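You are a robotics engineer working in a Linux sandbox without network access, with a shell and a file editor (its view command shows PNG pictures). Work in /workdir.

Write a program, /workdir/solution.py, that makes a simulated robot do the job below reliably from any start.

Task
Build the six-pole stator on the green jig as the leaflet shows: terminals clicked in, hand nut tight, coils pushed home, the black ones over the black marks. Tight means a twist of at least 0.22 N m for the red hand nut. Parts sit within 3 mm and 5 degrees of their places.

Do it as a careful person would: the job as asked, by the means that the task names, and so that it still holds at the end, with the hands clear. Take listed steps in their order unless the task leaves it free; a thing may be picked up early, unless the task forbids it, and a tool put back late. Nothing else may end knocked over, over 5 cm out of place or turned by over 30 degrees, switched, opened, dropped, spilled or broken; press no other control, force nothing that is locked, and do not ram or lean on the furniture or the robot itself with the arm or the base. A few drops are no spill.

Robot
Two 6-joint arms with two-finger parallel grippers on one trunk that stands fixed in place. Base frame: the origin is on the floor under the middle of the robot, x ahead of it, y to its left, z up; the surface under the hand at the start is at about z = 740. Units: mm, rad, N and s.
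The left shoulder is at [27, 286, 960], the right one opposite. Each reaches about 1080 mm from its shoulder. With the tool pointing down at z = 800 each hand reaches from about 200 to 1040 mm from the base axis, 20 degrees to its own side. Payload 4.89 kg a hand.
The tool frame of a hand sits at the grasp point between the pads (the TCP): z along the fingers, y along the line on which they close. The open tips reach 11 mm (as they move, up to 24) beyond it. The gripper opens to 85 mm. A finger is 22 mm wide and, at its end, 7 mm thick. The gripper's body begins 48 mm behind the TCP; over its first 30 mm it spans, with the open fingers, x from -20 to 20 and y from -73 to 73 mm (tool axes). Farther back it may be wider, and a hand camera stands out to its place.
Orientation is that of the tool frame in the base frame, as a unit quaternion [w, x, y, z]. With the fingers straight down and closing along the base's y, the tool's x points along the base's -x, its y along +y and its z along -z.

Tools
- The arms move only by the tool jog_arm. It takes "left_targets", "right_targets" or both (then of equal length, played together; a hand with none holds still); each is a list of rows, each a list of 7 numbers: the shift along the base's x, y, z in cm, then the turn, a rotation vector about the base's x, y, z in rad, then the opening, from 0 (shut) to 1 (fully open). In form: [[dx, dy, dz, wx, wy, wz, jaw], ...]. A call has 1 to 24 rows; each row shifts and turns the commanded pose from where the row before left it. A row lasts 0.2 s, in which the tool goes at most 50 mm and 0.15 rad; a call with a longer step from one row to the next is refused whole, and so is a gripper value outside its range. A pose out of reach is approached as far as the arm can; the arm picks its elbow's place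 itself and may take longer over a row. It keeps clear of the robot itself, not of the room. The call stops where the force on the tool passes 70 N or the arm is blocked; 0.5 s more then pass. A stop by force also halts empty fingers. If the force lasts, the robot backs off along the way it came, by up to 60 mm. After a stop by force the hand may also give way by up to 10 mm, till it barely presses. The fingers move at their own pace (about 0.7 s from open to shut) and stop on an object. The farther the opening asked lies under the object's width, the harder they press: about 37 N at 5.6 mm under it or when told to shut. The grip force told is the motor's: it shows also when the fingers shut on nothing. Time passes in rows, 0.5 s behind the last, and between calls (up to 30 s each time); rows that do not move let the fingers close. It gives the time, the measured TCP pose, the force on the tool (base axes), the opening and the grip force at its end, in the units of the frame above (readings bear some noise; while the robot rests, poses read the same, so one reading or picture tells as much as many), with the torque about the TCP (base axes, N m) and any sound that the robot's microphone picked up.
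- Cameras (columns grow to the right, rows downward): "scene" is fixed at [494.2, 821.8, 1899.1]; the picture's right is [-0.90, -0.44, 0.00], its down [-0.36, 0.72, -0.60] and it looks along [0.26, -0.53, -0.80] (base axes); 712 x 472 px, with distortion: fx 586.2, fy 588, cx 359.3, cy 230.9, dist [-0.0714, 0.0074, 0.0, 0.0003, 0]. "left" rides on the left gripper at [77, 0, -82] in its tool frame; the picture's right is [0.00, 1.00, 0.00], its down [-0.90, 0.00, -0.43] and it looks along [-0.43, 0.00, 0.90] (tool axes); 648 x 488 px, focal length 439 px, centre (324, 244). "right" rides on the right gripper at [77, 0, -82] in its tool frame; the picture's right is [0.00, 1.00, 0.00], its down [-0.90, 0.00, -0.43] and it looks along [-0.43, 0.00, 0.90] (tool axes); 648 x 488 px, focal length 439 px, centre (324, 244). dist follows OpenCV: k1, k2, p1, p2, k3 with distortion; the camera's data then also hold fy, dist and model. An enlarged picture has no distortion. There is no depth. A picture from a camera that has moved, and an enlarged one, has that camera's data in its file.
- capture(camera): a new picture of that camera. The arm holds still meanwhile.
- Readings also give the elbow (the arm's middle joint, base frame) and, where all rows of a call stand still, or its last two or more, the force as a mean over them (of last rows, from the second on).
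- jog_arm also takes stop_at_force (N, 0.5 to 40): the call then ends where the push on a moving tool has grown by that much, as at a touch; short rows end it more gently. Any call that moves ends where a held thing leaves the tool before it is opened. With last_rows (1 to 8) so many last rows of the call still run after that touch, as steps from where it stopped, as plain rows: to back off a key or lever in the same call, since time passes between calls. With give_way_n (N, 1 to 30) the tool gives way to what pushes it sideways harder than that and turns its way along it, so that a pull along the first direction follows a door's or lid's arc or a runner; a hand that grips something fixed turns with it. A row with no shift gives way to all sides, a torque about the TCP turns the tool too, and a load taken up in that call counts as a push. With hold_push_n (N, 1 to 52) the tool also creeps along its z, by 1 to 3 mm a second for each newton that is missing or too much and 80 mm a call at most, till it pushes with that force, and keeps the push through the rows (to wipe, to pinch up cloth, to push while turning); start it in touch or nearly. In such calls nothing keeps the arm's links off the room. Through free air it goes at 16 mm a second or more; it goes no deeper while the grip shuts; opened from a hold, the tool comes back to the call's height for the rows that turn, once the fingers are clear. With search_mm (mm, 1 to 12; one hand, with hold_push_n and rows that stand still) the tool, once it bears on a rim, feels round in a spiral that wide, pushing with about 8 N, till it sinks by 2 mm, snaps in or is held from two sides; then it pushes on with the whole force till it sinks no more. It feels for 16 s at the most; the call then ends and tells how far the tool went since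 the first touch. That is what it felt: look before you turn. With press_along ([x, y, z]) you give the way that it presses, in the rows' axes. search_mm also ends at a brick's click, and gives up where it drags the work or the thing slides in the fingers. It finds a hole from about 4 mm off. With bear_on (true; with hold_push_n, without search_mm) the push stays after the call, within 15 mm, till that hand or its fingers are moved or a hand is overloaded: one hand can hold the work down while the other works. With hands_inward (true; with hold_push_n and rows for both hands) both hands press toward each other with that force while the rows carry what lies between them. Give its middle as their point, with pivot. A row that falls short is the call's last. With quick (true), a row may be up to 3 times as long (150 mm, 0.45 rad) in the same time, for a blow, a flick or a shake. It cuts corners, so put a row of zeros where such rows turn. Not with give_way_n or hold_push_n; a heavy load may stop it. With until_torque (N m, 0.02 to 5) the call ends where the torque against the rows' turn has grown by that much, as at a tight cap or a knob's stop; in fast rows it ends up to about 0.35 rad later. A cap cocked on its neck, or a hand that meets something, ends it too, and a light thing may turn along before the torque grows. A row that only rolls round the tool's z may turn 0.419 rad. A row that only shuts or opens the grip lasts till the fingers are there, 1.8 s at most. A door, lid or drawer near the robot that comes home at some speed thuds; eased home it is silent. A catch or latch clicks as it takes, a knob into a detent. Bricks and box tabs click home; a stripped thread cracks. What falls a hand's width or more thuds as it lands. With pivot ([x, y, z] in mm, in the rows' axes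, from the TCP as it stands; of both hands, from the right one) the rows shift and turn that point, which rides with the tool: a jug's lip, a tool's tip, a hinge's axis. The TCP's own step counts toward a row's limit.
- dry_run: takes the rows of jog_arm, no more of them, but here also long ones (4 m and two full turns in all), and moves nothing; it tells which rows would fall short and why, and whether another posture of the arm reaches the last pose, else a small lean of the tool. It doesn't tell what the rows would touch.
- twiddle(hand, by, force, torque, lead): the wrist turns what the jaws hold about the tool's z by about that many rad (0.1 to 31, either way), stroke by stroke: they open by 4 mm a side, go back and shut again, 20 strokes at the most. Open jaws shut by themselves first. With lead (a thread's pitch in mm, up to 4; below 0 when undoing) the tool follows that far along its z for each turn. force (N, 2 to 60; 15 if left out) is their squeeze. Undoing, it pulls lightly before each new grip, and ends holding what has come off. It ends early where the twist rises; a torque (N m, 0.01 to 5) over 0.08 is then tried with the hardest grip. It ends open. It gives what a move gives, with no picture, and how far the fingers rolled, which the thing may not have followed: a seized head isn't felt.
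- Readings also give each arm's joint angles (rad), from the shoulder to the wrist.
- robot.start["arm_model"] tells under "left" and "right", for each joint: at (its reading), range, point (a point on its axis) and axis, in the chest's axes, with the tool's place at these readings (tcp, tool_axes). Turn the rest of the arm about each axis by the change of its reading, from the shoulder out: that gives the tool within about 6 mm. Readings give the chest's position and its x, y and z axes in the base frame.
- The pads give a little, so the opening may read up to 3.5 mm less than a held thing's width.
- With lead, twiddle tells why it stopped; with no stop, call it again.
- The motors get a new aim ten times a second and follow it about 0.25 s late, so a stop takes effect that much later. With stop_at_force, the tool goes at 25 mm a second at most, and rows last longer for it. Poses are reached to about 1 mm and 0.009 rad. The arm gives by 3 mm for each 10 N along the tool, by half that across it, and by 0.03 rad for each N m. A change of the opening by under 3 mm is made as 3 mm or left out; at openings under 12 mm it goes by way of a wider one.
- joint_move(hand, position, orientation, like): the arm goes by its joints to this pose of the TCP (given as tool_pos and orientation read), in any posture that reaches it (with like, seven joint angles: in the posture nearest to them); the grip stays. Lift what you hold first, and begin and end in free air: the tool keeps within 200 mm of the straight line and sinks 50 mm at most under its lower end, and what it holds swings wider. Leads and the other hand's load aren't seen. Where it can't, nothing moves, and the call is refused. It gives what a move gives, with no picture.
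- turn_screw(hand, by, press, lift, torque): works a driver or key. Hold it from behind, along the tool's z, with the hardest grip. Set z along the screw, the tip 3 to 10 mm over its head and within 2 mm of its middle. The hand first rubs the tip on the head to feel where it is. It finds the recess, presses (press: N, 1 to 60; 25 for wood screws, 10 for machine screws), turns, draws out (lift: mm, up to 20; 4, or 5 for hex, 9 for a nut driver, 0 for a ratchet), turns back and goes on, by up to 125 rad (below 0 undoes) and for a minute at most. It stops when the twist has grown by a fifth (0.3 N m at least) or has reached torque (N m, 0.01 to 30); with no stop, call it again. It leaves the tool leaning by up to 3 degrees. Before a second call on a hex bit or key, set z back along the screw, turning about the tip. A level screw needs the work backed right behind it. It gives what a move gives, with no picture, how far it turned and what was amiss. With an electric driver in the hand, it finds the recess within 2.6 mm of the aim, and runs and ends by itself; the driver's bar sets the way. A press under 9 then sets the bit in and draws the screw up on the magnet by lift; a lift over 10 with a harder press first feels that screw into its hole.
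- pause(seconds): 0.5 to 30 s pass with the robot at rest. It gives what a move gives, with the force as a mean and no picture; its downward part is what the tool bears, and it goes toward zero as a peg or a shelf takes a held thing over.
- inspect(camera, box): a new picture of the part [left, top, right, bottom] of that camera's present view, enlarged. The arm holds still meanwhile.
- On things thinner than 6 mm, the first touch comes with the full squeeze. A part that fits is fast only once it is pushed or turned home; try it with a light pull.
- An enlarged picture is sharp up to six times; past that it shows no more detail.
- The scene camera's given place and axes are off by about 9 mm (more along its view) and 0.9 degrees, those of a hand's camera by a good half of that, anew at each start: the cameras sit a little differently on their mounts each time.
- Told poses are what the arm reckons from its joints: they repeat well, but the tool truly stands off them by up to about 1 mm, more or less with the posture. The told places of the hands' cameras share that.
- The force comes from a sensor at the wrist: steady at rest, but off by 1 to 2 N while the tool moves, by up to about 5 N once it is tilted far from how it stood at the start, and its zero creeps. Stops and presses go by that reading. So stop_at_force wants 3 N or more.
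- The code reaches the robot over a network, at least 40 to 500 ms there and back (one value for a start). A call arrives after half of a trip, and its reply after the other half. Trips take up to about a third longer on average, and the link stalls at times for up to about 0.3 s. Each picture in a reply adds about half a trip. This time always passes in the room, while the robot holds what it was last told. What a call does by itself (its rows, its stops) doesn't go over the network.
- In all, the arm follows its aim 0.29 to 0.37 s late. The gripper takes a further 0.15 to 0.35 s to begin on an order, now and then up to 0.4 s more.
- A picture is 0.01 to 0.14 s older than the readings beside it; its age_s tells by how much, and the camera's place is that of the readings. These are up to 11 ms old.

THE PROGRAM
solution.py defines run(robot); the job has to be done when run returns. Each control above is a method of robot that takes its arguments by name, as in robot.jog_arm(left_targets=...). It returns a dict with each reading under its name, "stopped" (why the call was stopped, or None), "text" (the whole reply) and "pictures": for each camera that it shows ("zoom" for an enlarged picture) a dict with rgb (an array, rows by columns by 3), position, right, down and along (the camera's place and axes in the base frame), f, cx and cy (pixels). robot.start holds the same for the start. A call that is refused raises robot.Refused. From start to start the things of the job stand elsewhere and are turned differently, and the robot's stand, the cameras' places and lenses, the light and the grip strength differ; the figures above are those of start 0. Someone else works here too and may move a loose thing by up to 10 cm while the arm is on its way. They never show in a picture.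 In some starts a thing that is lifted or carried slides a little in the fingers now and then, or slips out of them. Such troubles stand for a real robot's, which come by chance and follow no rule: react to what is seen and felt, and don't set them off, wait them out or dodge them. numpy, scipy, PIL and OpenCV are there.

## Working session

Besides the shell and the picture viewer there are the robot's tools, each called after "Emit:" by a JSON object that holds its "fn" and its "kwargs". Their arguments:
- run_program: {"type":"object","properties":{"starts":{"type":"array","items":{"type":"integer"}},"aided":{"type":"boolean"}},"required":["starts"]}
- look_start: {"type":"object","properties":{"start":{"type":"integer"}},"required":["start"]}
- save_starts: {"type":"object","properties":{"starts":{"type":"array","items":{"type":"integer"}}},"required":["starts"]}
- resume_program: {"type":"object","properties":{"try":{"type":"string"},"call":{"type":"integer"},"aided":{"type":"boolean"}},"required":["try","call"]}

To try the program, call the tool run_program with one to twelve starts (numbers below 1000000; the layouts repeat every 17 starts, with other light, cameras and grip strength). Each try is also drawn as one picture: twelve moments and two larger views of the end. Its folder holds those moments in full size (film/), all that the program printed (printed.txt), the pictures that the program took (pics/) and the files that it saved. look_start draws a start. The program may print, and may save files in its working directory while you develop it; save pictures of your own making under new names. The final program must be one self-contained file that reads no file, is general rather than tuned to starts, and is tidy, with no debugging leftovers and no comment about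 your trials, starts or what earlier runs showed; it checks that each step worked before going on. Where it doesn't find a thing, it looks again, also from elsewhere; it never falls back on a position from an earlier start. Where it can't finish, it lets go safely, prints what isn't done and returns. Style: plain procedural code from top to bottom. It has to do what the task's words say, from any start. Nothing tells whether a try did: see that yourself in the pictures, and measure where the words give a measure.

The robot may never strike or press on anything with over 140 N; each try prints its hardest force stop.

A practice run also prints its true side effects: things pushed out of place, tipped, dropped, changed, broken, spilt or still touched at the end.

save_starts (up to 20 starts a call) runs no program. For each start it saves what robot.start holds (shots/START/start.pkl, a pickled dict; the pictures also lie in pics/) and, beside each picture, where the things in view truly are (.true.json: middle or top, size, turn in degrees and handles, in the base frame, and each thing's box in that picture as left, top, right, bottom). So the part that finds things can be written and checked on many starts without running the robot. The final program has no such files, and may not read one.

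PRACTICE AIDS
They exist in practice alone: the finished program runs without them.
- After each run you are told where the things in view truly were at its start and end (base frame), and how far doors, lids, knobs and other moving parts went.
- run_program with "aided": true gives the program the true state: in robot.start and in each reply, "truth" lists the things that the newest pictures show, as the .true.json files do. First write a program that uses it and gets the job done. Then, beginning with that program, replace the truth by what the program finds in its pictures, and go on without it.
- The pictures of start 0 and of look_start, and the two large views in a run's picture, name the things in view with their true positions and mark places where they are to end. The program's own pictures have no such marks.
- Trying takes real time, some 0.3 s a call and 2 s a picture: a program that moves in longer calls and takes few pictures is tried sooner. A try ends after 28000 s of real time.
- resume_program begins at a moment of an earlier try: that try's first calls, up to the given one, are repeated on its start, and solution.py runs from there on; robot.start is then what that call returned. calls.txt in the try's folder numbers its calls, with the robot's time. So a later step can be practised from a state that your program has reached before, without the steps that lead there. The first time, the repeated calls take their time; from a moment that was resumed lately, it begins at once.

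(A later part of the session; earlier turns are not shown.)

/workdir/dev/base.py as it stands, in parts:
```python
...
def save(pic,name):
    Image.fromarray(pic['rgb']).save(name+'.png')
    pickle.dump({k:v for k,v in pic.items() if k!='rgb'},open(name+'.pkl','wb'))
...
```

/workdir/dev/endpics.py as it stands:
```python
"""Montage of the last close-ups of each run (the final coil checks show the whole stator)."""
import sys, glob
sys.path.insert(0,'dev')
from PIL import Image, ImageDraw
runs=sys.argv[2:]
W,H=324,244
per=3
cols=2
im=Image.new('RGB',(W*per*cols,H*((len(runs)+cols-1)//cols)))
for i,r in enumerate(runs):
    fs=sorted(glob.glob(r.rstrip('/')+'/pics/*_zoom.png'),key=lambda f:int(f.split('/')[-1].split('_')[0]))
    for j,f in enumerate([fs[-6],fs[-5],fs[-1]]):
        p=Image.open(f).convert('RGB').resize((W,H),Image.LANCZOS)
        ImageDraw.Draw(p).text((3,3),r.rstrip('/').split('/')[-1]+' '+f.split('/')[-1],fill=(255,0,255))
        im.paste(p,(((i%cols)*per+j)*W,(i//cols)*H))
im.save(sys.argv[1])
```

Emit:
{"fn": "run_program", "kwargs": {"starts": [230,231,232,233,234,235,236,237,238,239]}}

```text
start 230: the program ran to its end; ended at 1524 s after 620 calls; force stops 0; side effects: none; picture: runs/061_start230/film.png
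truly, at the start (base frame, mm): lamination pack middle [590.0, 335.0, 756.0], turned -78.0 degrees; lamination pack middle [620.0, 480.0, 756.0], turned -110.0 degrees; lamination pack middle [740.0, 395.0, 756.0], turned -82.0 degrees; copper rivet middle [510.0, 201.0, 752.0], turned -119.0 degrees; copper rivet middle [608.0, -80.0, 752.0], turned -144.0 degrees; copper rivet middle [813.0, 14.0, 752.0], turned -175.0 degrees; copper coil middle [507.0, -88.0, 754.0], turned 113.0 degrees; copper coil middle [738.0, -166.0, 754.0], turned -93.0 degrees; black coil middle [799.0, -47.0, 754.0], turned 8.0 degrees; copper coil middle [708.0, 292.0, 754.0], turned -70.0 degrees; copper coil middle [717.0, -326.0, 754.0], turned -105.0 degrees; black coil middle [616.0, 18.0, 754.0], turned 33.0 degrees; terminal plate middle [655.0, -210.0, 757.0], turned -75.0 degrees; clamp collar middle [454.0, -159.0, 750.0], turned 56.0 degrees; brass terminal middle [631.0, -39.0, 744.0], turned 83.0 degrees; brass terminal middle [475.0, 125.0, 744.0], turned -170.0 degrees
truly, at the end (base frame, mm): lamination pack middle [620.0, 150.0, 787.0], turned -90.0 degrees; lamination pack middle [620.0, 150.0, 782.0], turned -90.0 degrees; lamination pack middle [620.0, 150.0, 791.0], turned -90.0 degrees; copper rivet middle [609.0, 168.0, 786.0], turned -145.0 degrees; copper rivet middle [609.0, 132.0, 786.0], turned -141.0 degrees; copper coil middle [653.0, 169.0, 786.0], turned 30.0 degrees; black coil middle [620.0, 112.0, 786.0], turned -90.0 degrees; copper coil middle [586.0, 131.0, 786.0], turned 30.0 degrees; copper coil middle [586.0, 169.0, 786.0], turned 150.0 degrees; black coil middle [620.0, 188.0, 786.0], turned -90.0 degrees; terminal plate middle [620.0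, 150.0, 797.0], turned -89.0 degrees; clamp collar middle [620.0, 150.0, 810.0], turned 89.0 degrees; brass terminal middle [598.0, 150.0, 804.0], turned 168.0 degrees; red hand nut middle [620.0, 150.0, 830.0], turned -173.0 degrees; magnet cage middle [620.0, -600.0, 753.0], turned -90.0 degrees; flywheel cup middle [595.0, -745.0, 757.0], turned -65.0 degrees
The nut is tightened to 0.76 N m.
The stator is built.

start 231: the program ran to its end; ended at 1978 s after 722 calls; force stops 0; side effects: none; picture: runs/061_start231/film.png
truly, at the start (base frame, mm): lamination pack middle [790.0, 335.0, 756.0], turned -78.0 degrees; lamination pack middle [820.0, 480.0, 756.0], turned -110.0 degrees; lamination pack middle [940.0, 395.0, 756.0], turned -82.0 degrees; copper rivet middle [709.0, 279.0, 752.0], turned -64.0 degrees; copper rivet middle [899.0, 167.0, 752.0], turned -108.0 degrees; copper rivet middle [860.0, -107.0, 752.0], turned -22.0 degrees; copper coil middle [859.0, 10.0, 754.0], turned -3.0 degrees; copper coil middle [637.0, 168.0, 754.0], turned -111.0 degrees; black coil middle [942.0, -248.0, 754.0], turned -14.0 degrees; copper coil middle [676.0, 51.0, 754.0], turned 43.0 degrees; copper coil middle [699.0, 128.0, 754.0], turned -70.0 degrees; black coil middle [923.0, 77.0, 754.0], turned -26.0 degrees; terminal plate middle [855.0, -210.0, 757.0], turned -75.0 degrees; clamp collar middle [674.0, -92.0, 750.0], turned -105.0 degrees; brass terminal middle [905.0, 252.0, 744.0], turned -161.0 degrees; brass terminal middle [987.0, 55.0, 744.0], turned 83.0 degrees
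truly, at the end (base frame, mm): lamination pack middle [820.0, 150.0, 787.0], turned -90.0 degrees; lamination pack middle [820.0, 150.0, 782.0], turned -90.0 degrees; lamination pack middle [820.0, 150.0, 791.0], turned -90.0 degrees; copper rivet middle [809.0, 168.0, 786.0], turned -82.0 degrees; copper rivet middle [809.0, 131.0, 786.0], turned -69.0 degrees; copper coil middle [853.0, 131.0, 786.0], turned -30.0 degrees; copper coil middle [787.0, 131.0, 786.0], turned -150.0 degrees; black coil middle [821.0, 188.0, 786.0], turned -90.0 degrees; copper coil middle [853.0, 169.0, 786.0], turned 30.0 degrees; copper coil middle [787.0, 168.0, 786.0], turned -30.0 degrees; black coil middle [820.0, 112.0, 786.0], turned -90.0 degrees; terminal plate middle [820.0, 150.0, 797.0], turned -90.0 degrees; clamp collar middle [820.0, 150.0, 810.0], turned -91.0 degrees; brass terminal middle [830.0, 131.0, 804.0], turned -138.0 degrees; brass terminal middle [798.0, 150.0, 804.0], turned -177.0 degrees; red hand nut middle [820.0, 150.0, 830.0], turned -111.0 degrees
The nut is tightened to 0.73 N m.
The stator is built.

start 232: the program ran to its end; ended at 1610 s after 650 calls; force stops 0; side effects: none; picture: runs/061_start232/film.png
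truly, at the start (base frame, mm): lamination pack middle [690.0, 385.0, 756.0], turned -78.0 degrees; lamination pack middle [720.0, 530.0, 756.0], turned -110.0 degrees; lamination pack middle [840.0, 445.0, 756.0], turned -82.0 degrees; copper rivet middle [604.0, 390.0, 752.0], turned -93.0 degrees; copper rivet middle [915.0, 122.0, 752.0], turned -93.0 degrees; copper rivet middle [917.0, 81.0, 752.0], turned 152.0 degrees; copper coil middle [757.0, 71.0, 754.0], turned -173.0 degrees; copper coil middle [886.0, -86.0, 754.0], turned -47.0 degrees; black coil middle [654.0, 20.0, 754.0], turned -101.0 degrees; copper coil middle [589.0, 200.0, 754.0], turned -120.0 degrees; copper coil middle [803.0, 350.0, 754.0], turned -47.0 degrees; black coil middle [639.0, -104.0, 754.0], turned 90.0 degrees; terminal plate middle [755.0, -160.0, 757.0], turned -75.0 degrees; clamp collar middle [767.0, -82.0, 750.0], turned 91.0 degrees; brass terminal middle [721.0, -36.0, 744.0], turned 30.0 degrees; brass terminal middle [818.0, -94.0, 744.0], turned -173.0 degrees
truly, at the end (base frame, mm): lamination pack middle [720.0, 200.0, 791.0], turned -90.0 degrees; lamination pack middle [720.0, 200.0, 782.0], turned -90.0 degrees; lamination pack middle [720.0, 200.0, 787.0], turned -90.0 degrees; copper rivet middle [709.0, 218.0, 786.0], turned -143.0 degrees; copper rivet middle [709.0, 182.0, 786.0], turned -142.0 degrees; copper coil middle [686.0, 219.0, 786.0], turned 150.0 degrees; copper coil middle [753.0, 181.0, 786.0], turned 150.0 degrees; black coil middle [720.0, 162.0, 786.0], turned -90.0 degrees; copper coil middle [753.0, 219.0, 786.0], turned -150.0 degrees; copper coil middle [687.0, 181.0, 786.0], turned 30.0 degrees; black coil middle [720.0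, 238.0, 786.0], turned 90.0 degrees; terminal plate middle [720.0, 200.0, 797.0], turned -91.0 degrees; clamp collar middle [720.0, 200.0, 810.0], turned 105.0 degrees; brass terminal middle [698.0, 200.0, 804.0], turned 163.0 degrees; brass terminal middle [730.0, 181.0, 804.0], turned -135.0 degrees; red hand nut middle [720.0, 200.0, 830.0], turned 10.0 degrees
The nut is tightened to 0.72 N m.
The stator is built.

start 233: the program ran to its end; ended at 1625 s after 653 calls; force stops 0; side effects: none; picture: runs/061_start233/film.png
truly, at the start (base frame, mm): lamination pack middle [740.0, 285.0, 756.0], turned -78.0 degrees; lamination pack middle [770.0, 430.0, 756.0], turned -110.0 degrees; lamination pack middle [890.0, 345.0, 756.0], turned -82.0 degrees; copper rivet middle [870.0, 201.0, 752.0], turned -28.0 degrees; copper rivet middle [852.0, 25.0, 752.0], turned -140.0 degrees; copper rivet middle [625.0, 73.0, 752.0], turned -40.0 degrees; copper coil middle [890.0, -239.0, 754.0], turned -30.0 degrees; copper coil middle [573.0, -21.0, 754.0], turned -65.0 degrees; black coil middle [774.0, -21.0, 754.0], turned -53.0 degrees; copper coil middle [906.0, -315.0, 754.0], turned 19.0 degrees; copper coil middle [827.0, -168.0, 754.0], turned 97.0 degrees; black coil middle [928.0, -174.0, 754.0], turned -94.0 degrees; terminal plate middle [805.0, -260.0, 757.0], turned -75.0 degrees; clamp collar middle [898.0, 38.0, 750.0], turned 51.0 degrees; brass terminal middle [850.0, -56.0, 749.0], turned -86.0 degrees; brass terminal middle [900.0, 104.0, 744.0], turned -83.0 degrees
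truly, at the end (base frame, mm): lamination pack middle [770.0, 100.0, 787.0], turned -90.0 degrees; lamination pack middle [770.0, 100.0, 782.0], turned -90.0 degrees; lamination pack middle [770.0, 100.0, 791.0], turned -90.0 degrees; copper rivet middle [791.0, 100.0, 786.0], turned -42.0 degrees; copper rivet middle [759.0, 82.0, 786.0], turned -100.0 degrees; copper rivet middle [760.0, 119.0, 786.0], turned -42.0 degrees; copper coil middle [804.0, 119.0, 786.0], turned 30.0 degrees; copper coil middle [737.0, 119.0, 786.0], turned -30.0 degrees; black coil middle [770.0, 138.0, 786.0], turned -90.0 degrees; copper coil middle [804.0, 82.0, 786.0], turned -30.0 degrees; copper coil middle [737.0, 81.0, 786.0], turned 30.0 degrees; black coil middle [770.0, 62.0, 786.0], turned -90.0 degrees; terminal plate middle [770.0, 100.0, 797.0], turned -91.0 degrees; clamp collar middle [770.0, 101.0, 810.0], turned 72.0 degrees; brass terminal middle [748.0, 100.0, 804.0], turned 179.0 degrees; brass terminal middle [780.0, 81.0, 804.0], turned 149.0 degrees
The nut is tightened to 0.73 N m.
The stator is built.

start 234: the program ran to its end; ended at 1559 s after 633 calls; force stops 0; side effects: none; picture: runs/061_start234/film.png
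truly, at the start (base frame, mm): lamination pack middle [640.0, 235.0, 756.0], turned -78.0 degrees; lamination pack middle [670.0, 380.0, 756.0], turned -110.0 degrees; lamination pack middle [790.0, 295.0, 756.0], turned -82.0 degrees; copper rivet middle [914.0, 289.0, 752.0], turned -110.0 degrees; copper rivet middle [471.0, 13.0, 752.0], turned -85.0 degrees; copper rivet middle [615.0, -137.0, 752.0], turned 136.0 degrees; copper coil middle [764.0, 149.0, 754.0], turned 10.0 degrees; copper coil middle [555.0, 28.0, 754.0], turned 101.0 degrees; black coil middle [691.0, -102.0, 754.0], turned -133.0 degrees; copper coil middle [423.0, -217.0, 754.0], turned 151.0 degrees; copper coil middle [471.0, 120.0, 754.0], turned 157.0 degrees; black coil middle [823.0, -224.0, 754.0], turned -137.0 degrees; terminal plate middle [705.0, -310.0, 757.0], turned -75.0 degrees; clamp collar middle [792.0, 57.0, 750.0], turned 36.0 degrees; brass terminal middle [527.0, 68.0, 744.0], turned -172.0 degrees; brass terminal middle [835.0, -319.0, 744.0], turned 178.0 degrees
truly, at the end (base frame, mm): lamination pack middle [670.0, 50.0, 791.0], turned -90.0 degrees; lamination pack middle [670.0, 50.0, 782.0], turned -90.0 degrees; lamination pack middle [670.0, 50.0, 787.0], turned -90.0 degrees; copper rivet middle [659.0, 31.0, 786.0], turned -6.0 degrees; copper rivet middle [659.0, 68.0, 786.0], turned 129.0 degrees; copper coil middle [703.0, 68.0, 786.0], turned 30.0 degrees; copper coil middle [637.0, 69.0, 786.0], turned 150.0 degrees; black coil middle [670.0, 12.0, 786.0], turned 90.0 degrees; copper coil middle [637.0, 31.0, 786.0], turned -150.0 degrees; copper coil middle [703.0, 31.0, 786.0], turned 150.0 degrees; black coil middle [670.0, 88.0, 786.0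], turned -90.0 degrees; terminal plate middle [670.0, 50.0, 797.0], turned -89.0 degrees; clamp collar middle [670.0, 50.0, 810.0], turned 29.0 degrees; brass terminal middle [648.0, 49.0, 804.0], turned 155.0 degrees; brass terminal middle [680.0, 68.0, 804.0], turned -140.0 degrees; red hand nut middle [670.0, 50.0, 830.0], turned -110.0 degrees
The nut is tightened to 0.69 N m.
The stator is built.

start 235: the program ran to its end; ended at 1711 s after 655 calls; force stops 0; side effects: none; picture: runs/061_start235/film.png
truly, at the start (base frame, mm): lamination pack middle [640.0, 235.0, 756.0], turned -78.0 degrees; lamination pack middle [670.0, 380.0, 756.0], turned -110.0 degrees; lamination pack middle [790.0, 295.0, 756.0], turned -82.0 degrees; copper rivet middle [810.0, 121.0, 757.0], turned -46.0 degrees; copper rivet middle [756.0, 179.0, 752.0], turned -60.0 degrees; copper rivet middle [849.0, -127.0, 752.0], turned 131.0 degrees; copper coil middle [677.0, -226.0, 754.0], turned -140.0 degrees; copper coil middle [615.0, -85.0, 754.0], turned 108.0 degrees; black coil middle [685.0, -105.0, 754.0], turned -159.0 degrees; copper coil middle [545.0, 97.0, 754.0], turned 15.0 degrees; copper coil middle [626.0, -217.0, 754.0], turned 77.0 degrees; black coil middle [595.0, -291.0, 754.0], turned -16.0 degrees; terminal plate middle [705.0, -310.0, 757.0], turned -75.0 degrees; clamp collar middle [574.0, -348.0, 750.0], turned 163.0 degrees; brass terminal middle [605.0, -401.0, 744.0], turned -1.0 degrees; brass terminal middle [635.0, 133.0, 744.0], turned 175.0 degrees
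truly, at the end (base frame, mm): lamination pack middle [670.0, 50.0, 791.0], turned -90.0 degrees; lamination pack middle [670.0, 50.0, 782.0], turned -90.0 degrees; lamination pack middle [670.0, 50.0, 787.0], turned -90.0 degrees; copper rivet middle [660.0, 68.0, 786.0], turned -75.0 degrees; copper rivet middle [659.0, 32.0, 786.0], turned 155.0 degrees; copper coil middle [637.0, 69.0, 786.0], turned 150.0 degrees; copper coil middle [704.0, 32.0, 786.0], turned 150.0 degrees; black coil middle [670.0, 12.0, 786.0], turned 90.0 degrees; copper coil middle [637.0, 31.0, 786.0], turned 30.0 degrees; copper coil middle [703.0, 69.0, 786.0], turned -150.0 degrees; black coil middle [670.0, 88.0, 786.0], turned -90.0 degrees; terminal plate middle [670.0, 50.0, 797.0], turned -91.0 degrees; clamp collar middle [670.0, 50.0, 810.0], turned -169.0 degrees; brass terminal middle [648.0, 50.0, 804.0], turned 132.0 degrees; brass terminal middle [681.0, 69.0, 804.0], turned -145.0 degrees; red hand nut middle [670.0, 50.0, 830.0], turned -172.0 degrees
The nut is tightened to 0.72 N m.
The stator is built.

start 236: the program ran to its end; ended at 1770 s after 728 calls; force stops 0; side effects: none; picture: runs/061_start236/film.png
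truly, at the start (base frame, mm): lamination pack middle [740.0, 335.0, 756.0], turned -78.0 degrees; lamination pack middle [770.0, 480.0, 756.0], turned -110.0 degrees; lamination pack middle [890.0, 395.0, 756.0], turned -82.0 degrees; copper rivet middle [878.0, 182.0, 752.0], turned -126.0 degrees; copper rivet middle [670.0, 163.0, 752.0], turned 136.0 degrees; copper rivet middle [908.0, 141.0, 752.0], turned -95.0 degrees; copper coil middle [744.0, -59.0, 754.0], turned -78.0 degrees; copper coil middle [598.0, -5.0, 754.0], turned -87.0 degrees; black coil middle [687.0, -112.0, 754.0], turned 137.0 degrees; copper coil middle [653.0, 12.0, 754.0], turned 160.0 degrees; copper coil middle [825.0, -284.0, 754.0], turned 96.0 degrees; black coil middle [886.0, -177.0, 754.0], turned 169.0 degrees; terminal plate middle [805.0, -210.0, 757.0], turned -75.0 degrees; clamp collar middle [899.0, 98.0, 750.0], turned -137.0 degrees; brass terminal middle [646.0, 119.0, 744.0], turned -89.0 degrees; brass terminal middle [636.0, 195.0, 744.0], turned -89.0 degrees
truly, at the end (base frame, mm): lamination pack middle [770.0, 150.0, 787.0], turned -90.0 degrees; lamination pack middle [770.0, 150.0, 782.0], turned -90.0 degrees; lamination pack middle [770.0, 150.0, 791.0], turned -90.0 degrees; copper rivet middle [759.0, 168.0, 786.0], turned -157.0 degrees; copper rivet middle [759.0, 131.0, 786.0], turned -25.0 degrees; copper coil middle [737.0, 131.0, 786.0], turned 30.0 degrees; copper coil middle [804.0, 168.0, 786.0], turned 30.0 degrees; black coil middle [770.0, 112.0, 786.0], turned 90.0 degrees; copper coil middle [737.0, 169.0, 786.0], turned 150.0 degrees; copper coil middle [803.0, 131.0, 786.0], turned 150.0 degrees; black coil middle [770.0, 188.0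, 786.0], turned 90.0 degrees; terminal plate middle [770.0, 150.0, 797.0], turned -89.0 degrees; clamp collar middle [770.0, 150.0, 810.0], turned -137.0 degrees; brass terminal middle [748.0, 149.0, 804.0], turned 162.0 degrees; brass terminal middle [780.0, 169.0, 804.0], turned -160.0 degrees; red hand nut middle [770.0, 150.0, 830.0], turned 130.0 degrees
The left hand has lost or missed a pack.
The left hand has lost or missed a plate.
The nut is tightened to 0.68 N m.
The stator is built.

start 237: the program ran to its end; ended at 1612 s after 614 calls; force stops 0; side effects: none; picture: runs/061_start237/film.png
truly, at the start (base frame, mm): lamination pack middle [640.0, 235.0, 756.0], turned -78.0 degrees; lamination pack middle [670.0, 380.0, 756.0], turned -110.0 degrees; lamination pack middle [790.0, 295.0, 756.0], turned -82.0 degrees; copper rivet middle [895.0, 358.0, 752.0], turned -24.0 degrees; copper rivet middle [782.0, 449.0, 752.0], turned 179.0 degrees; copper rivet middle [535.0, -41.0, 752.0], turned -70.0 degrees; copper coil middle [550.0, -119.0, 754.0], turned 147.0 degrees; copper coil middle [614.0, -265.0, 754.0], turned -107.0 degrees; black coil middle [550.0, -1.0, 754.0], turned -112.0 degrees; copper coil middle [482.0, -258.0, 754.0], turned -73.0 degrees; copper coil middle [684.0, -158.0, 754.0], turned -177.0 degrees; black coil middle [673.0, -65.0, 754.0], turned 135.0 degrees; terminal plate middle [705.0, -310.0, 757.0], turned -75.0 degrees; clamp collar middle [635.0, -391.0, 750.0], turned 173.0 degrees; brass terminal middle [802.0, -7.0, 744.0], turned -167.0 degrees; brass terminal middle [804.0, 88.0, 749.0], turned -7.0 degrees
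truly, at the end (base frame, mm): lamination pack middle [670.0, 50.0, 791.0], turned -90.0 degrees; lamination pack middle [670.0, 50.0, 782.0], turned -90.0 degrees; lamination pack middle [670.0, 50.0, 787.0], turned -90.0 degrees; copper rivet middle [660.0, 32.0, 786.0], turned -171.0 degrees; copper rivet middle [660.0, 68.0, 786.0], turned -66.0 degrees; copper coil middle [703.0, 31.0, 786.0], turned 150.0 degrees; copper coil middle [637.0, 31.0, 786.0], turned 30.0 degrees; black coil middle [670.0, 12.0, 786.0], turned -90.0 degrees; copper coil middle [703.0, 69.0, 786.0], turned 30.0 degrees; copper coil middle [637.0, 69.0, 786.0], turned 150.0 degrees; black coil middle [670.0, 88.0, 786.0], turned 90.0 degrees; terminal plate middle [670.0, 50.0, 797.0], turned -90.0 degrees; clamp collar middle [670.0, 50.0, 810.0], turned -138.0 degrees; brass terminal middle [648.0, 50.0, 804.0], turned 167.0 degrees; brass terminal middle [681.0, 69.0, 804.0], turned -149.0 degrees; red hand nut middle [670.0, 50.0, 830.0], turned 67.0 degrees
The nut is tightened to 0.77 N m.
The stator is built.

start 238: the program ran to its end; ended at 1866 s after 704 calls; force stops 0; side effects: none; picture: runs/061_start238/film.png
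truly, at the start (base frame, mm): lamination pack middle [790.0, 285.0, 756.0], turned -78.0 degrees; lamination pack middle [820.0, 430.0, 756.0], turned -110.0 degrees; lamination pack middle [940.0, 345.0, 756.0], turned -82.0 degrees; copper rivet middle [923.0, 127.0, 752.0], turned 12.0 degrees; copper rivet middle [985.0, 36.0, 752.0], turned 134.0 degrees; copper rivet middle [732.0, 189.0, 752.0], turned 177.0 degrees; copper coil middle [795.0, -59.0, 754.0], turned -180.0 degrees; copper coil middle [715.0, 68.0, 754.0], turned 167.0 degrees; black coil middle [718.0, -260.0, 754.0], turned -88.0 degrees; copper coil middle [884.0, 235.0, 754.0], turned -149.0 degrees; copper coil middle [807.0, -168.0, 754.0], turned 84.0 degrees; black coil middle [1032.0, -149.0, 754.0], turned 109.0 degrees; terminal plate middle [855.0, -260.0, 757.0], turned -75.0 degrees; clamp collar middle [847.0, -7.0, 750.0], turned 55.0 degrees; brass terminal middle [705.0, -144.0, 744.0], turned -64.0 degrees; brass terminal middle [799.0, -121.0, 744.0], turned 44.0 degrees
truly, at the end (base frame, mm): lamination pack middle [820.0, 100.0, 787.0], turned -90.0 degrees; lamination pack middle [820.0, 100.0, 782.0], turned -90.0 degrees; lamination pack middle [820.0, 100.0, 791.0], turned -90.0 degrees; copper rivet middle [809.0, 118.0, 786.0], turned -33.0 degrees; copper rivet middle [841.0, 99.0, 786.0], turned 44.0 degrees; copper rivet middle [809.0, 82.0, 786.0], turned -125.0 degrees; copper coil middle [853.0, 118.0, 786.0], turned -150.0 degrees; copper coil middle [853.0, 80.0, 786.0], turned 150.0 degrees; black coil middle [820.0, 138.0, 786.0], turned -90.0 degrees; copper coil middle [787.0, 81.0, 786.0], turned -150.0 degrees; copper coil middle [787.0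, 119.0, 786.0], turned -30.0 degrees; black coil middle [820.0, 62.0, 786.0], turned 90.0 degrees; terminal plate middle [820.0, 100.0, 797.0], turned -92.0 degrees; clamp collar middle [819.0, 100.0, 810.0], turned 85.0 degrees; brass terminal middle [831.0, 118.0, 804.0], turned -152.0 degrees; brass terminal middle [798.0, 100.0, 804.0], turned 152.0 degrees
The left hand has lost or missed a pack.
The nut is tightened to 0.80 N m.
The stator is built.

start 239: the program ran to its end; ended at 1663 s after 669 calls; force stops 0; side effects: none; picture: runs/061_start239/film.png
truly, at the start (base frame, mm): lamination pack middle [640.0, 185.0, 756.0], turned -78.0 degrees; lamination pack middle [670.0, 330.0, 756.0], turned -110.0 degrees; lamination pack middle [790.0, 245.0, 756.0], turned -82.0 degrees; copper rivet middle [766.0, 147.0, 752.0], turned 19.0 degrees; copper rivet middle [714.0, -83.0, 752.0], turned 23.0 degrees; copper rivet middle [622.0, -83.0, 752.0], turned 19.0 degrees; copper coil middle [842.0, -338.0, 754.0], turned 136.0 degrees; copper coil middle [804.0, -62.0, 754.0], turned -41.0 degrees; black coil middle [515.0, -229.0, 754.0], turned 169.0 degrees; copper coil middle [561.0, -64.0, 754.0], turned 122.0 degrees; copper coil middle [705.0, -218.0, 754.0], turned 1.0 degrees; black coil middle [844.0, -10.0, 754.0], turned 129.0 degrees; terminal plate middle [705.0, -360.0, 757.0], turned -75.0 degrees; clamp collar middle [458.0, -46.0, 750.0], turned -123.0 degrees; brass terminal middle [617.0, -232.0, 744.0], turned -27.0 degrees; brass terminal middle [543.0, 14.0, 744.0], turned 83.0 degrees
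truly, at the end (base frame, mm): lamination pack middle [670.0, 0.0, 791.0], turned -90.0 degrees; lamination pack middle [670.0, 0.0, 782.0], turned -90.0 degrees; lamination pack middle [670.0, 0.0, 787.0], turned -90.0 degrees; copper rivet middle [659.0, 18.0, 786.0], turned 16.0 degrees; copper rivet middle [659.0, -19.0, 786.0], turned 71.0 degrees; copper coil middle [637.0, -19.0, 786.0], turned 30.0 degrees; copper coil middle [704.0, 19.0, 786.0], turned 30.0 degrees; black coil middle [670.0, -38.0, 786.0], turned 90.0 degrees; copper coil middle [637.0, 19.0, 786.0], turned 150.0 degrees; black coil middle [670.0, 38.0, 786.0], turned 90.0 degrees; terminal plate middle [670.0, 0.0, 797.0], turned -90.0 degrees; clamp collar middle [670.0, 0.0, 810.0], turned -115.0 degrees; brass terminal middle [648.0, 0.0, 804.0], turned 147.0 degrees; red hand nut middle [670.0, 0.0, 830.0], turned -116.0 degrees; magnet cage middle [670.0, -750.0, 753.0], turned -90.0 degrees
The nut is tightened to 0.83 N m.
The right hand has lost or missed a copper coil.
The stator is built.
```

```bash
cd /workdir; md5sum solution.py runs/061_start230/solution.py runs/061_start239/solution.py; python3 - <<'E'
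exec(open('/workdir/dev/lg.py').read())
import json
from PIL import ImageDraw
runs=sorted(glob.glob('runs/061_start*'))
jigs={230:(620,150),231:(820,150),232:(720,200),233:(770,100),234:(670,50),235:(670,50),236:(770,150),237:(670,50),238:(820,100),239:(670,0)}
S=300
im=Image.new('RGB',(S*6,S*5))
for i,r in enumerate(runs):
    J=np.r_[jigs[int(r[-3:])],797.]
    calls=[l.split() for l in open(r+'/calls.txt')]
    k=next(n for n,c in enumerate(calls) if c[3]=='twiddle')
    n=sum(c[3] in('capture','inspect') for c in calls[:k])
    fs=[f for f in sorted(glob.glob(r+'/pics/*.json'),key=lambda f:int(f.split('/')[-1].split('_')[0])) if not f.split('/')[-1].startswith('000')]
    def centred(f):
        p=json.load(open(f)); d=J-p['position']; z=d@p['along']
        return p['cx']+p['f']*(d@p['right'])/z, p['cy']+p['f']*(d@p['down'])/z, p['f']/z, z
    def good(f):
        u,v,s,z=centred(f); return 'zoom' not in f and abs(u-324)<40 and abs(v-195)<50 and 230<z<300
    before=[f for f in fs[:n] if good(f)][-3:]
    last=[f for f in fs if 'zoom' in f]
    tiles=[]
    for f in (before[0],before[-1]):
        u,v,s,z=centred(f); h=48*s
        tiles.append((f,Image.open(f[:-4]+'png').convert('RGB').crop((u-h,v-h,u+h,v+h)).resize((S,S),Image.LANCZOS)))
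    f=last[-3]; tiles.append((f,Image.open(f[:-4]+'png').convert('RGB').crop((0,0,560,488)).resize((S,S),Image.LANCZOS)))
    for j,(f,t) in enumerate(tiles):
        ImageDraw.Draw(t).text((3,3),r[-3:]+' '+f.split('/')[-1],fill=(255,0,255)); im.paste(t,(((i%2)*3+j)*S,(i//2)*S))
im.save('/tmp/e3.png')
E
python3 dev/endpics.py /tmp/e.png runs/061_start*
```

```text
a2d7692004f306c372f44d708e20b5e5  solution.py
a2d7692004f306c372f44d708e20b5e5  runs/061_start230/solution.py
a2d7692004f306c372f44d708e20b5e5  runs/061_start239/solution.py
```

View /tmp/e3.png

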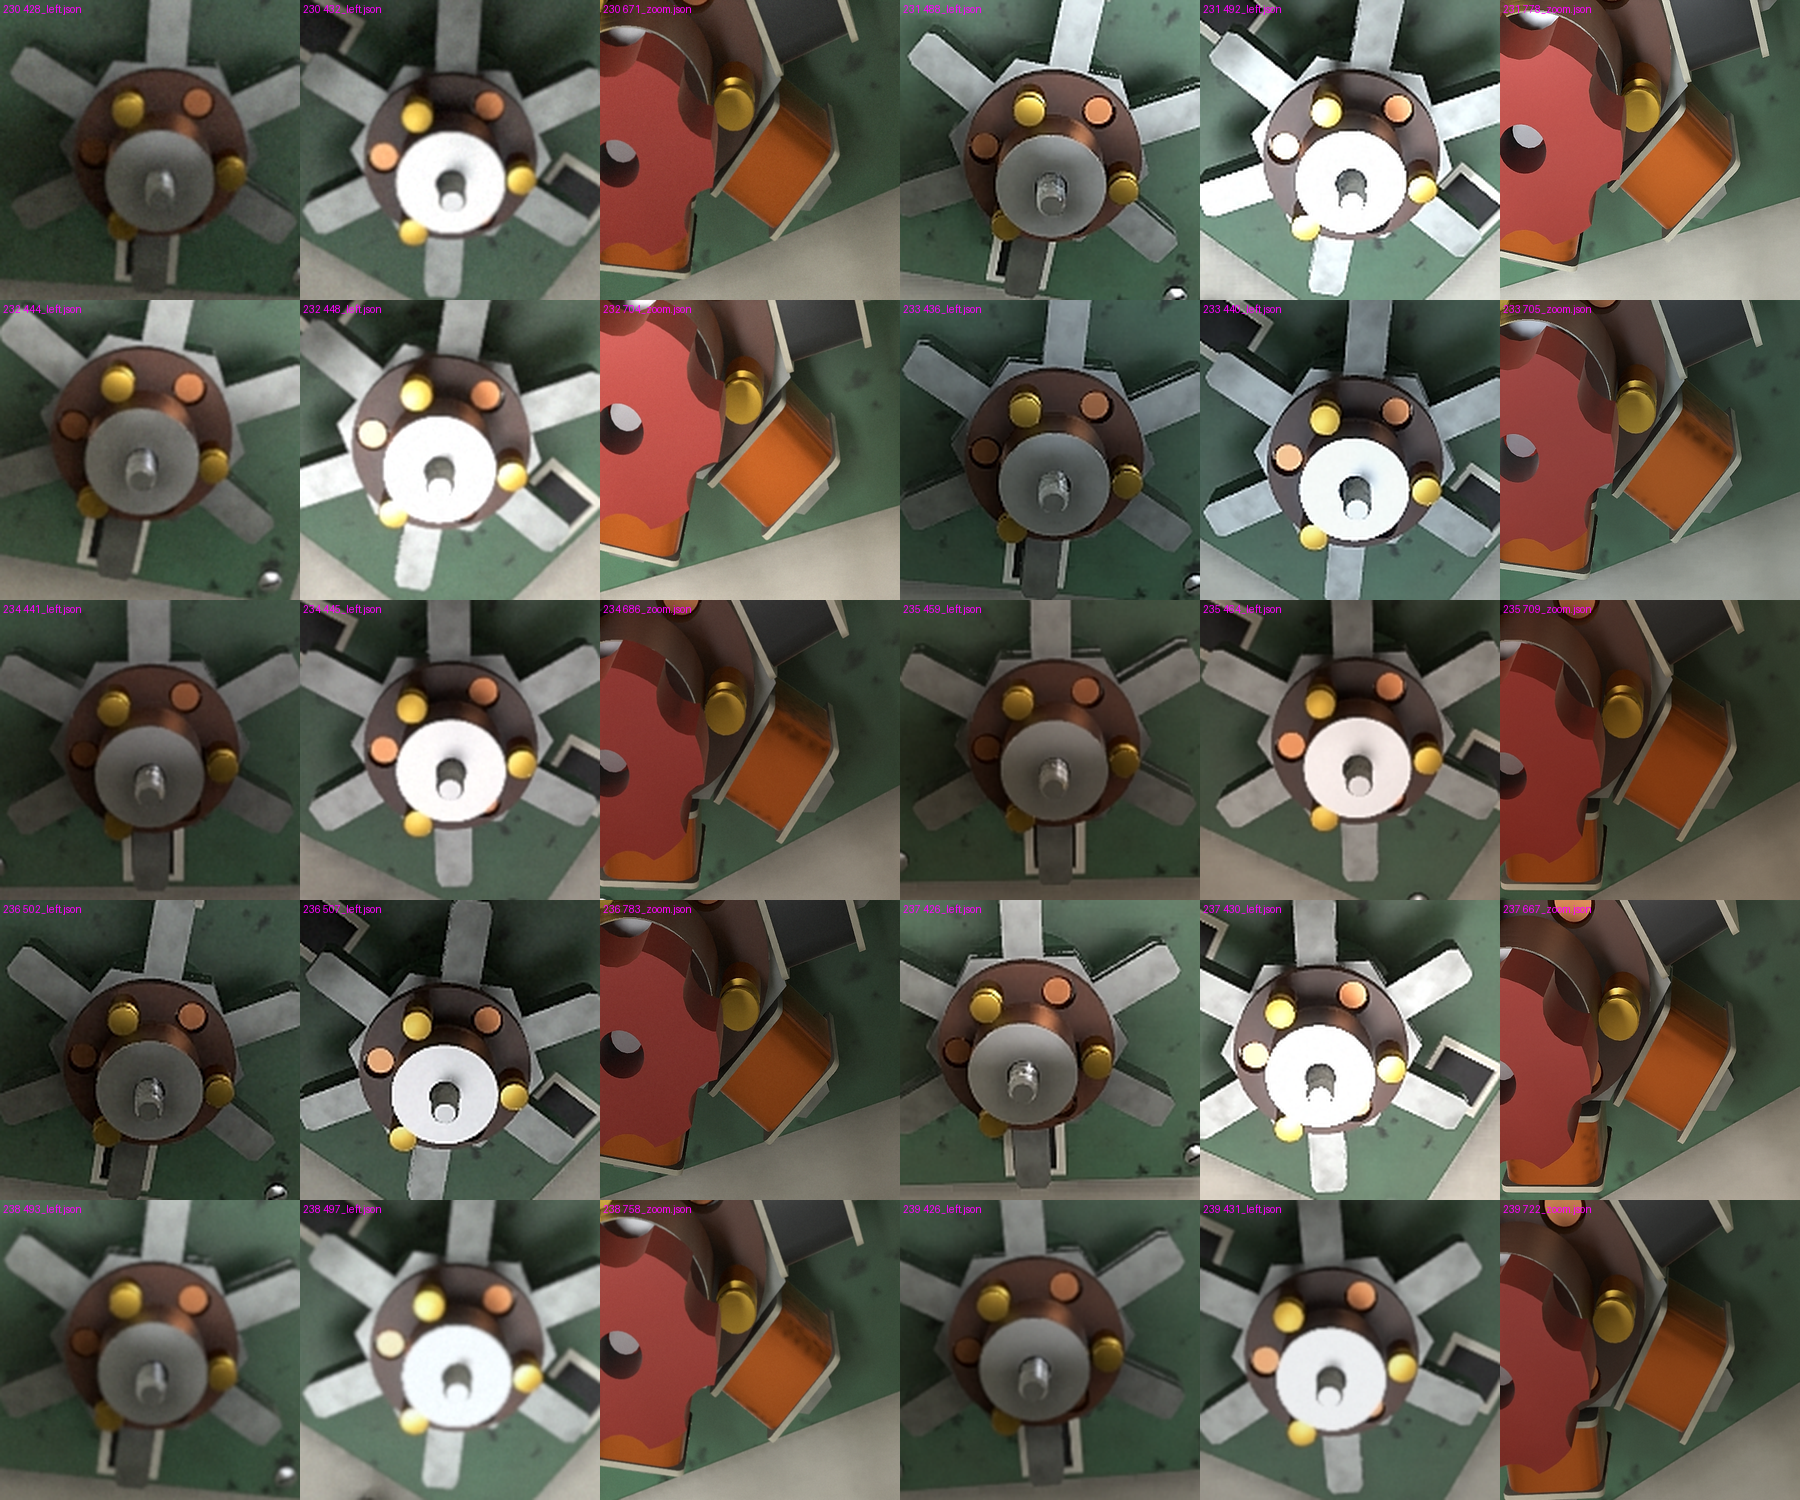

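View /tmp/e.png

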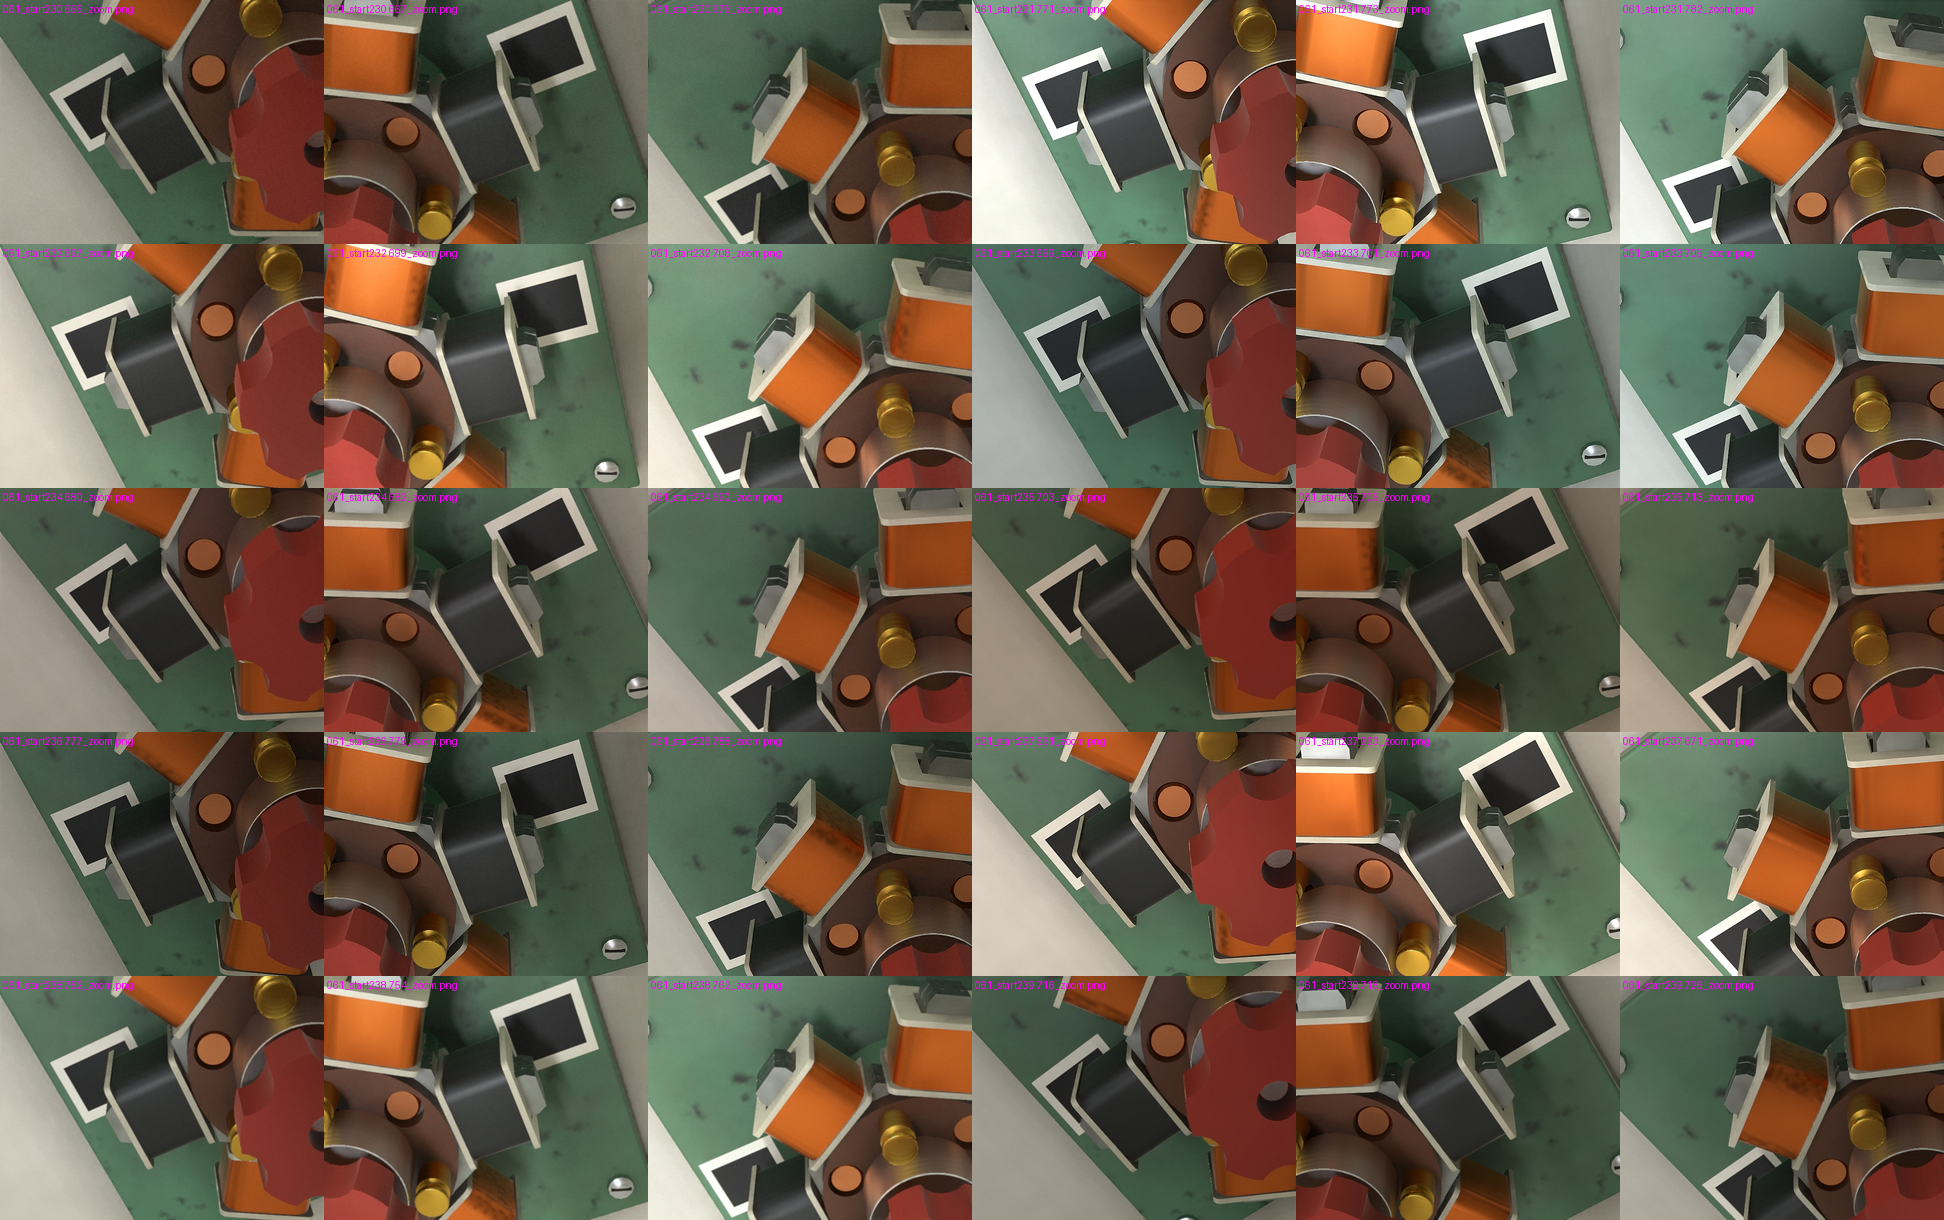

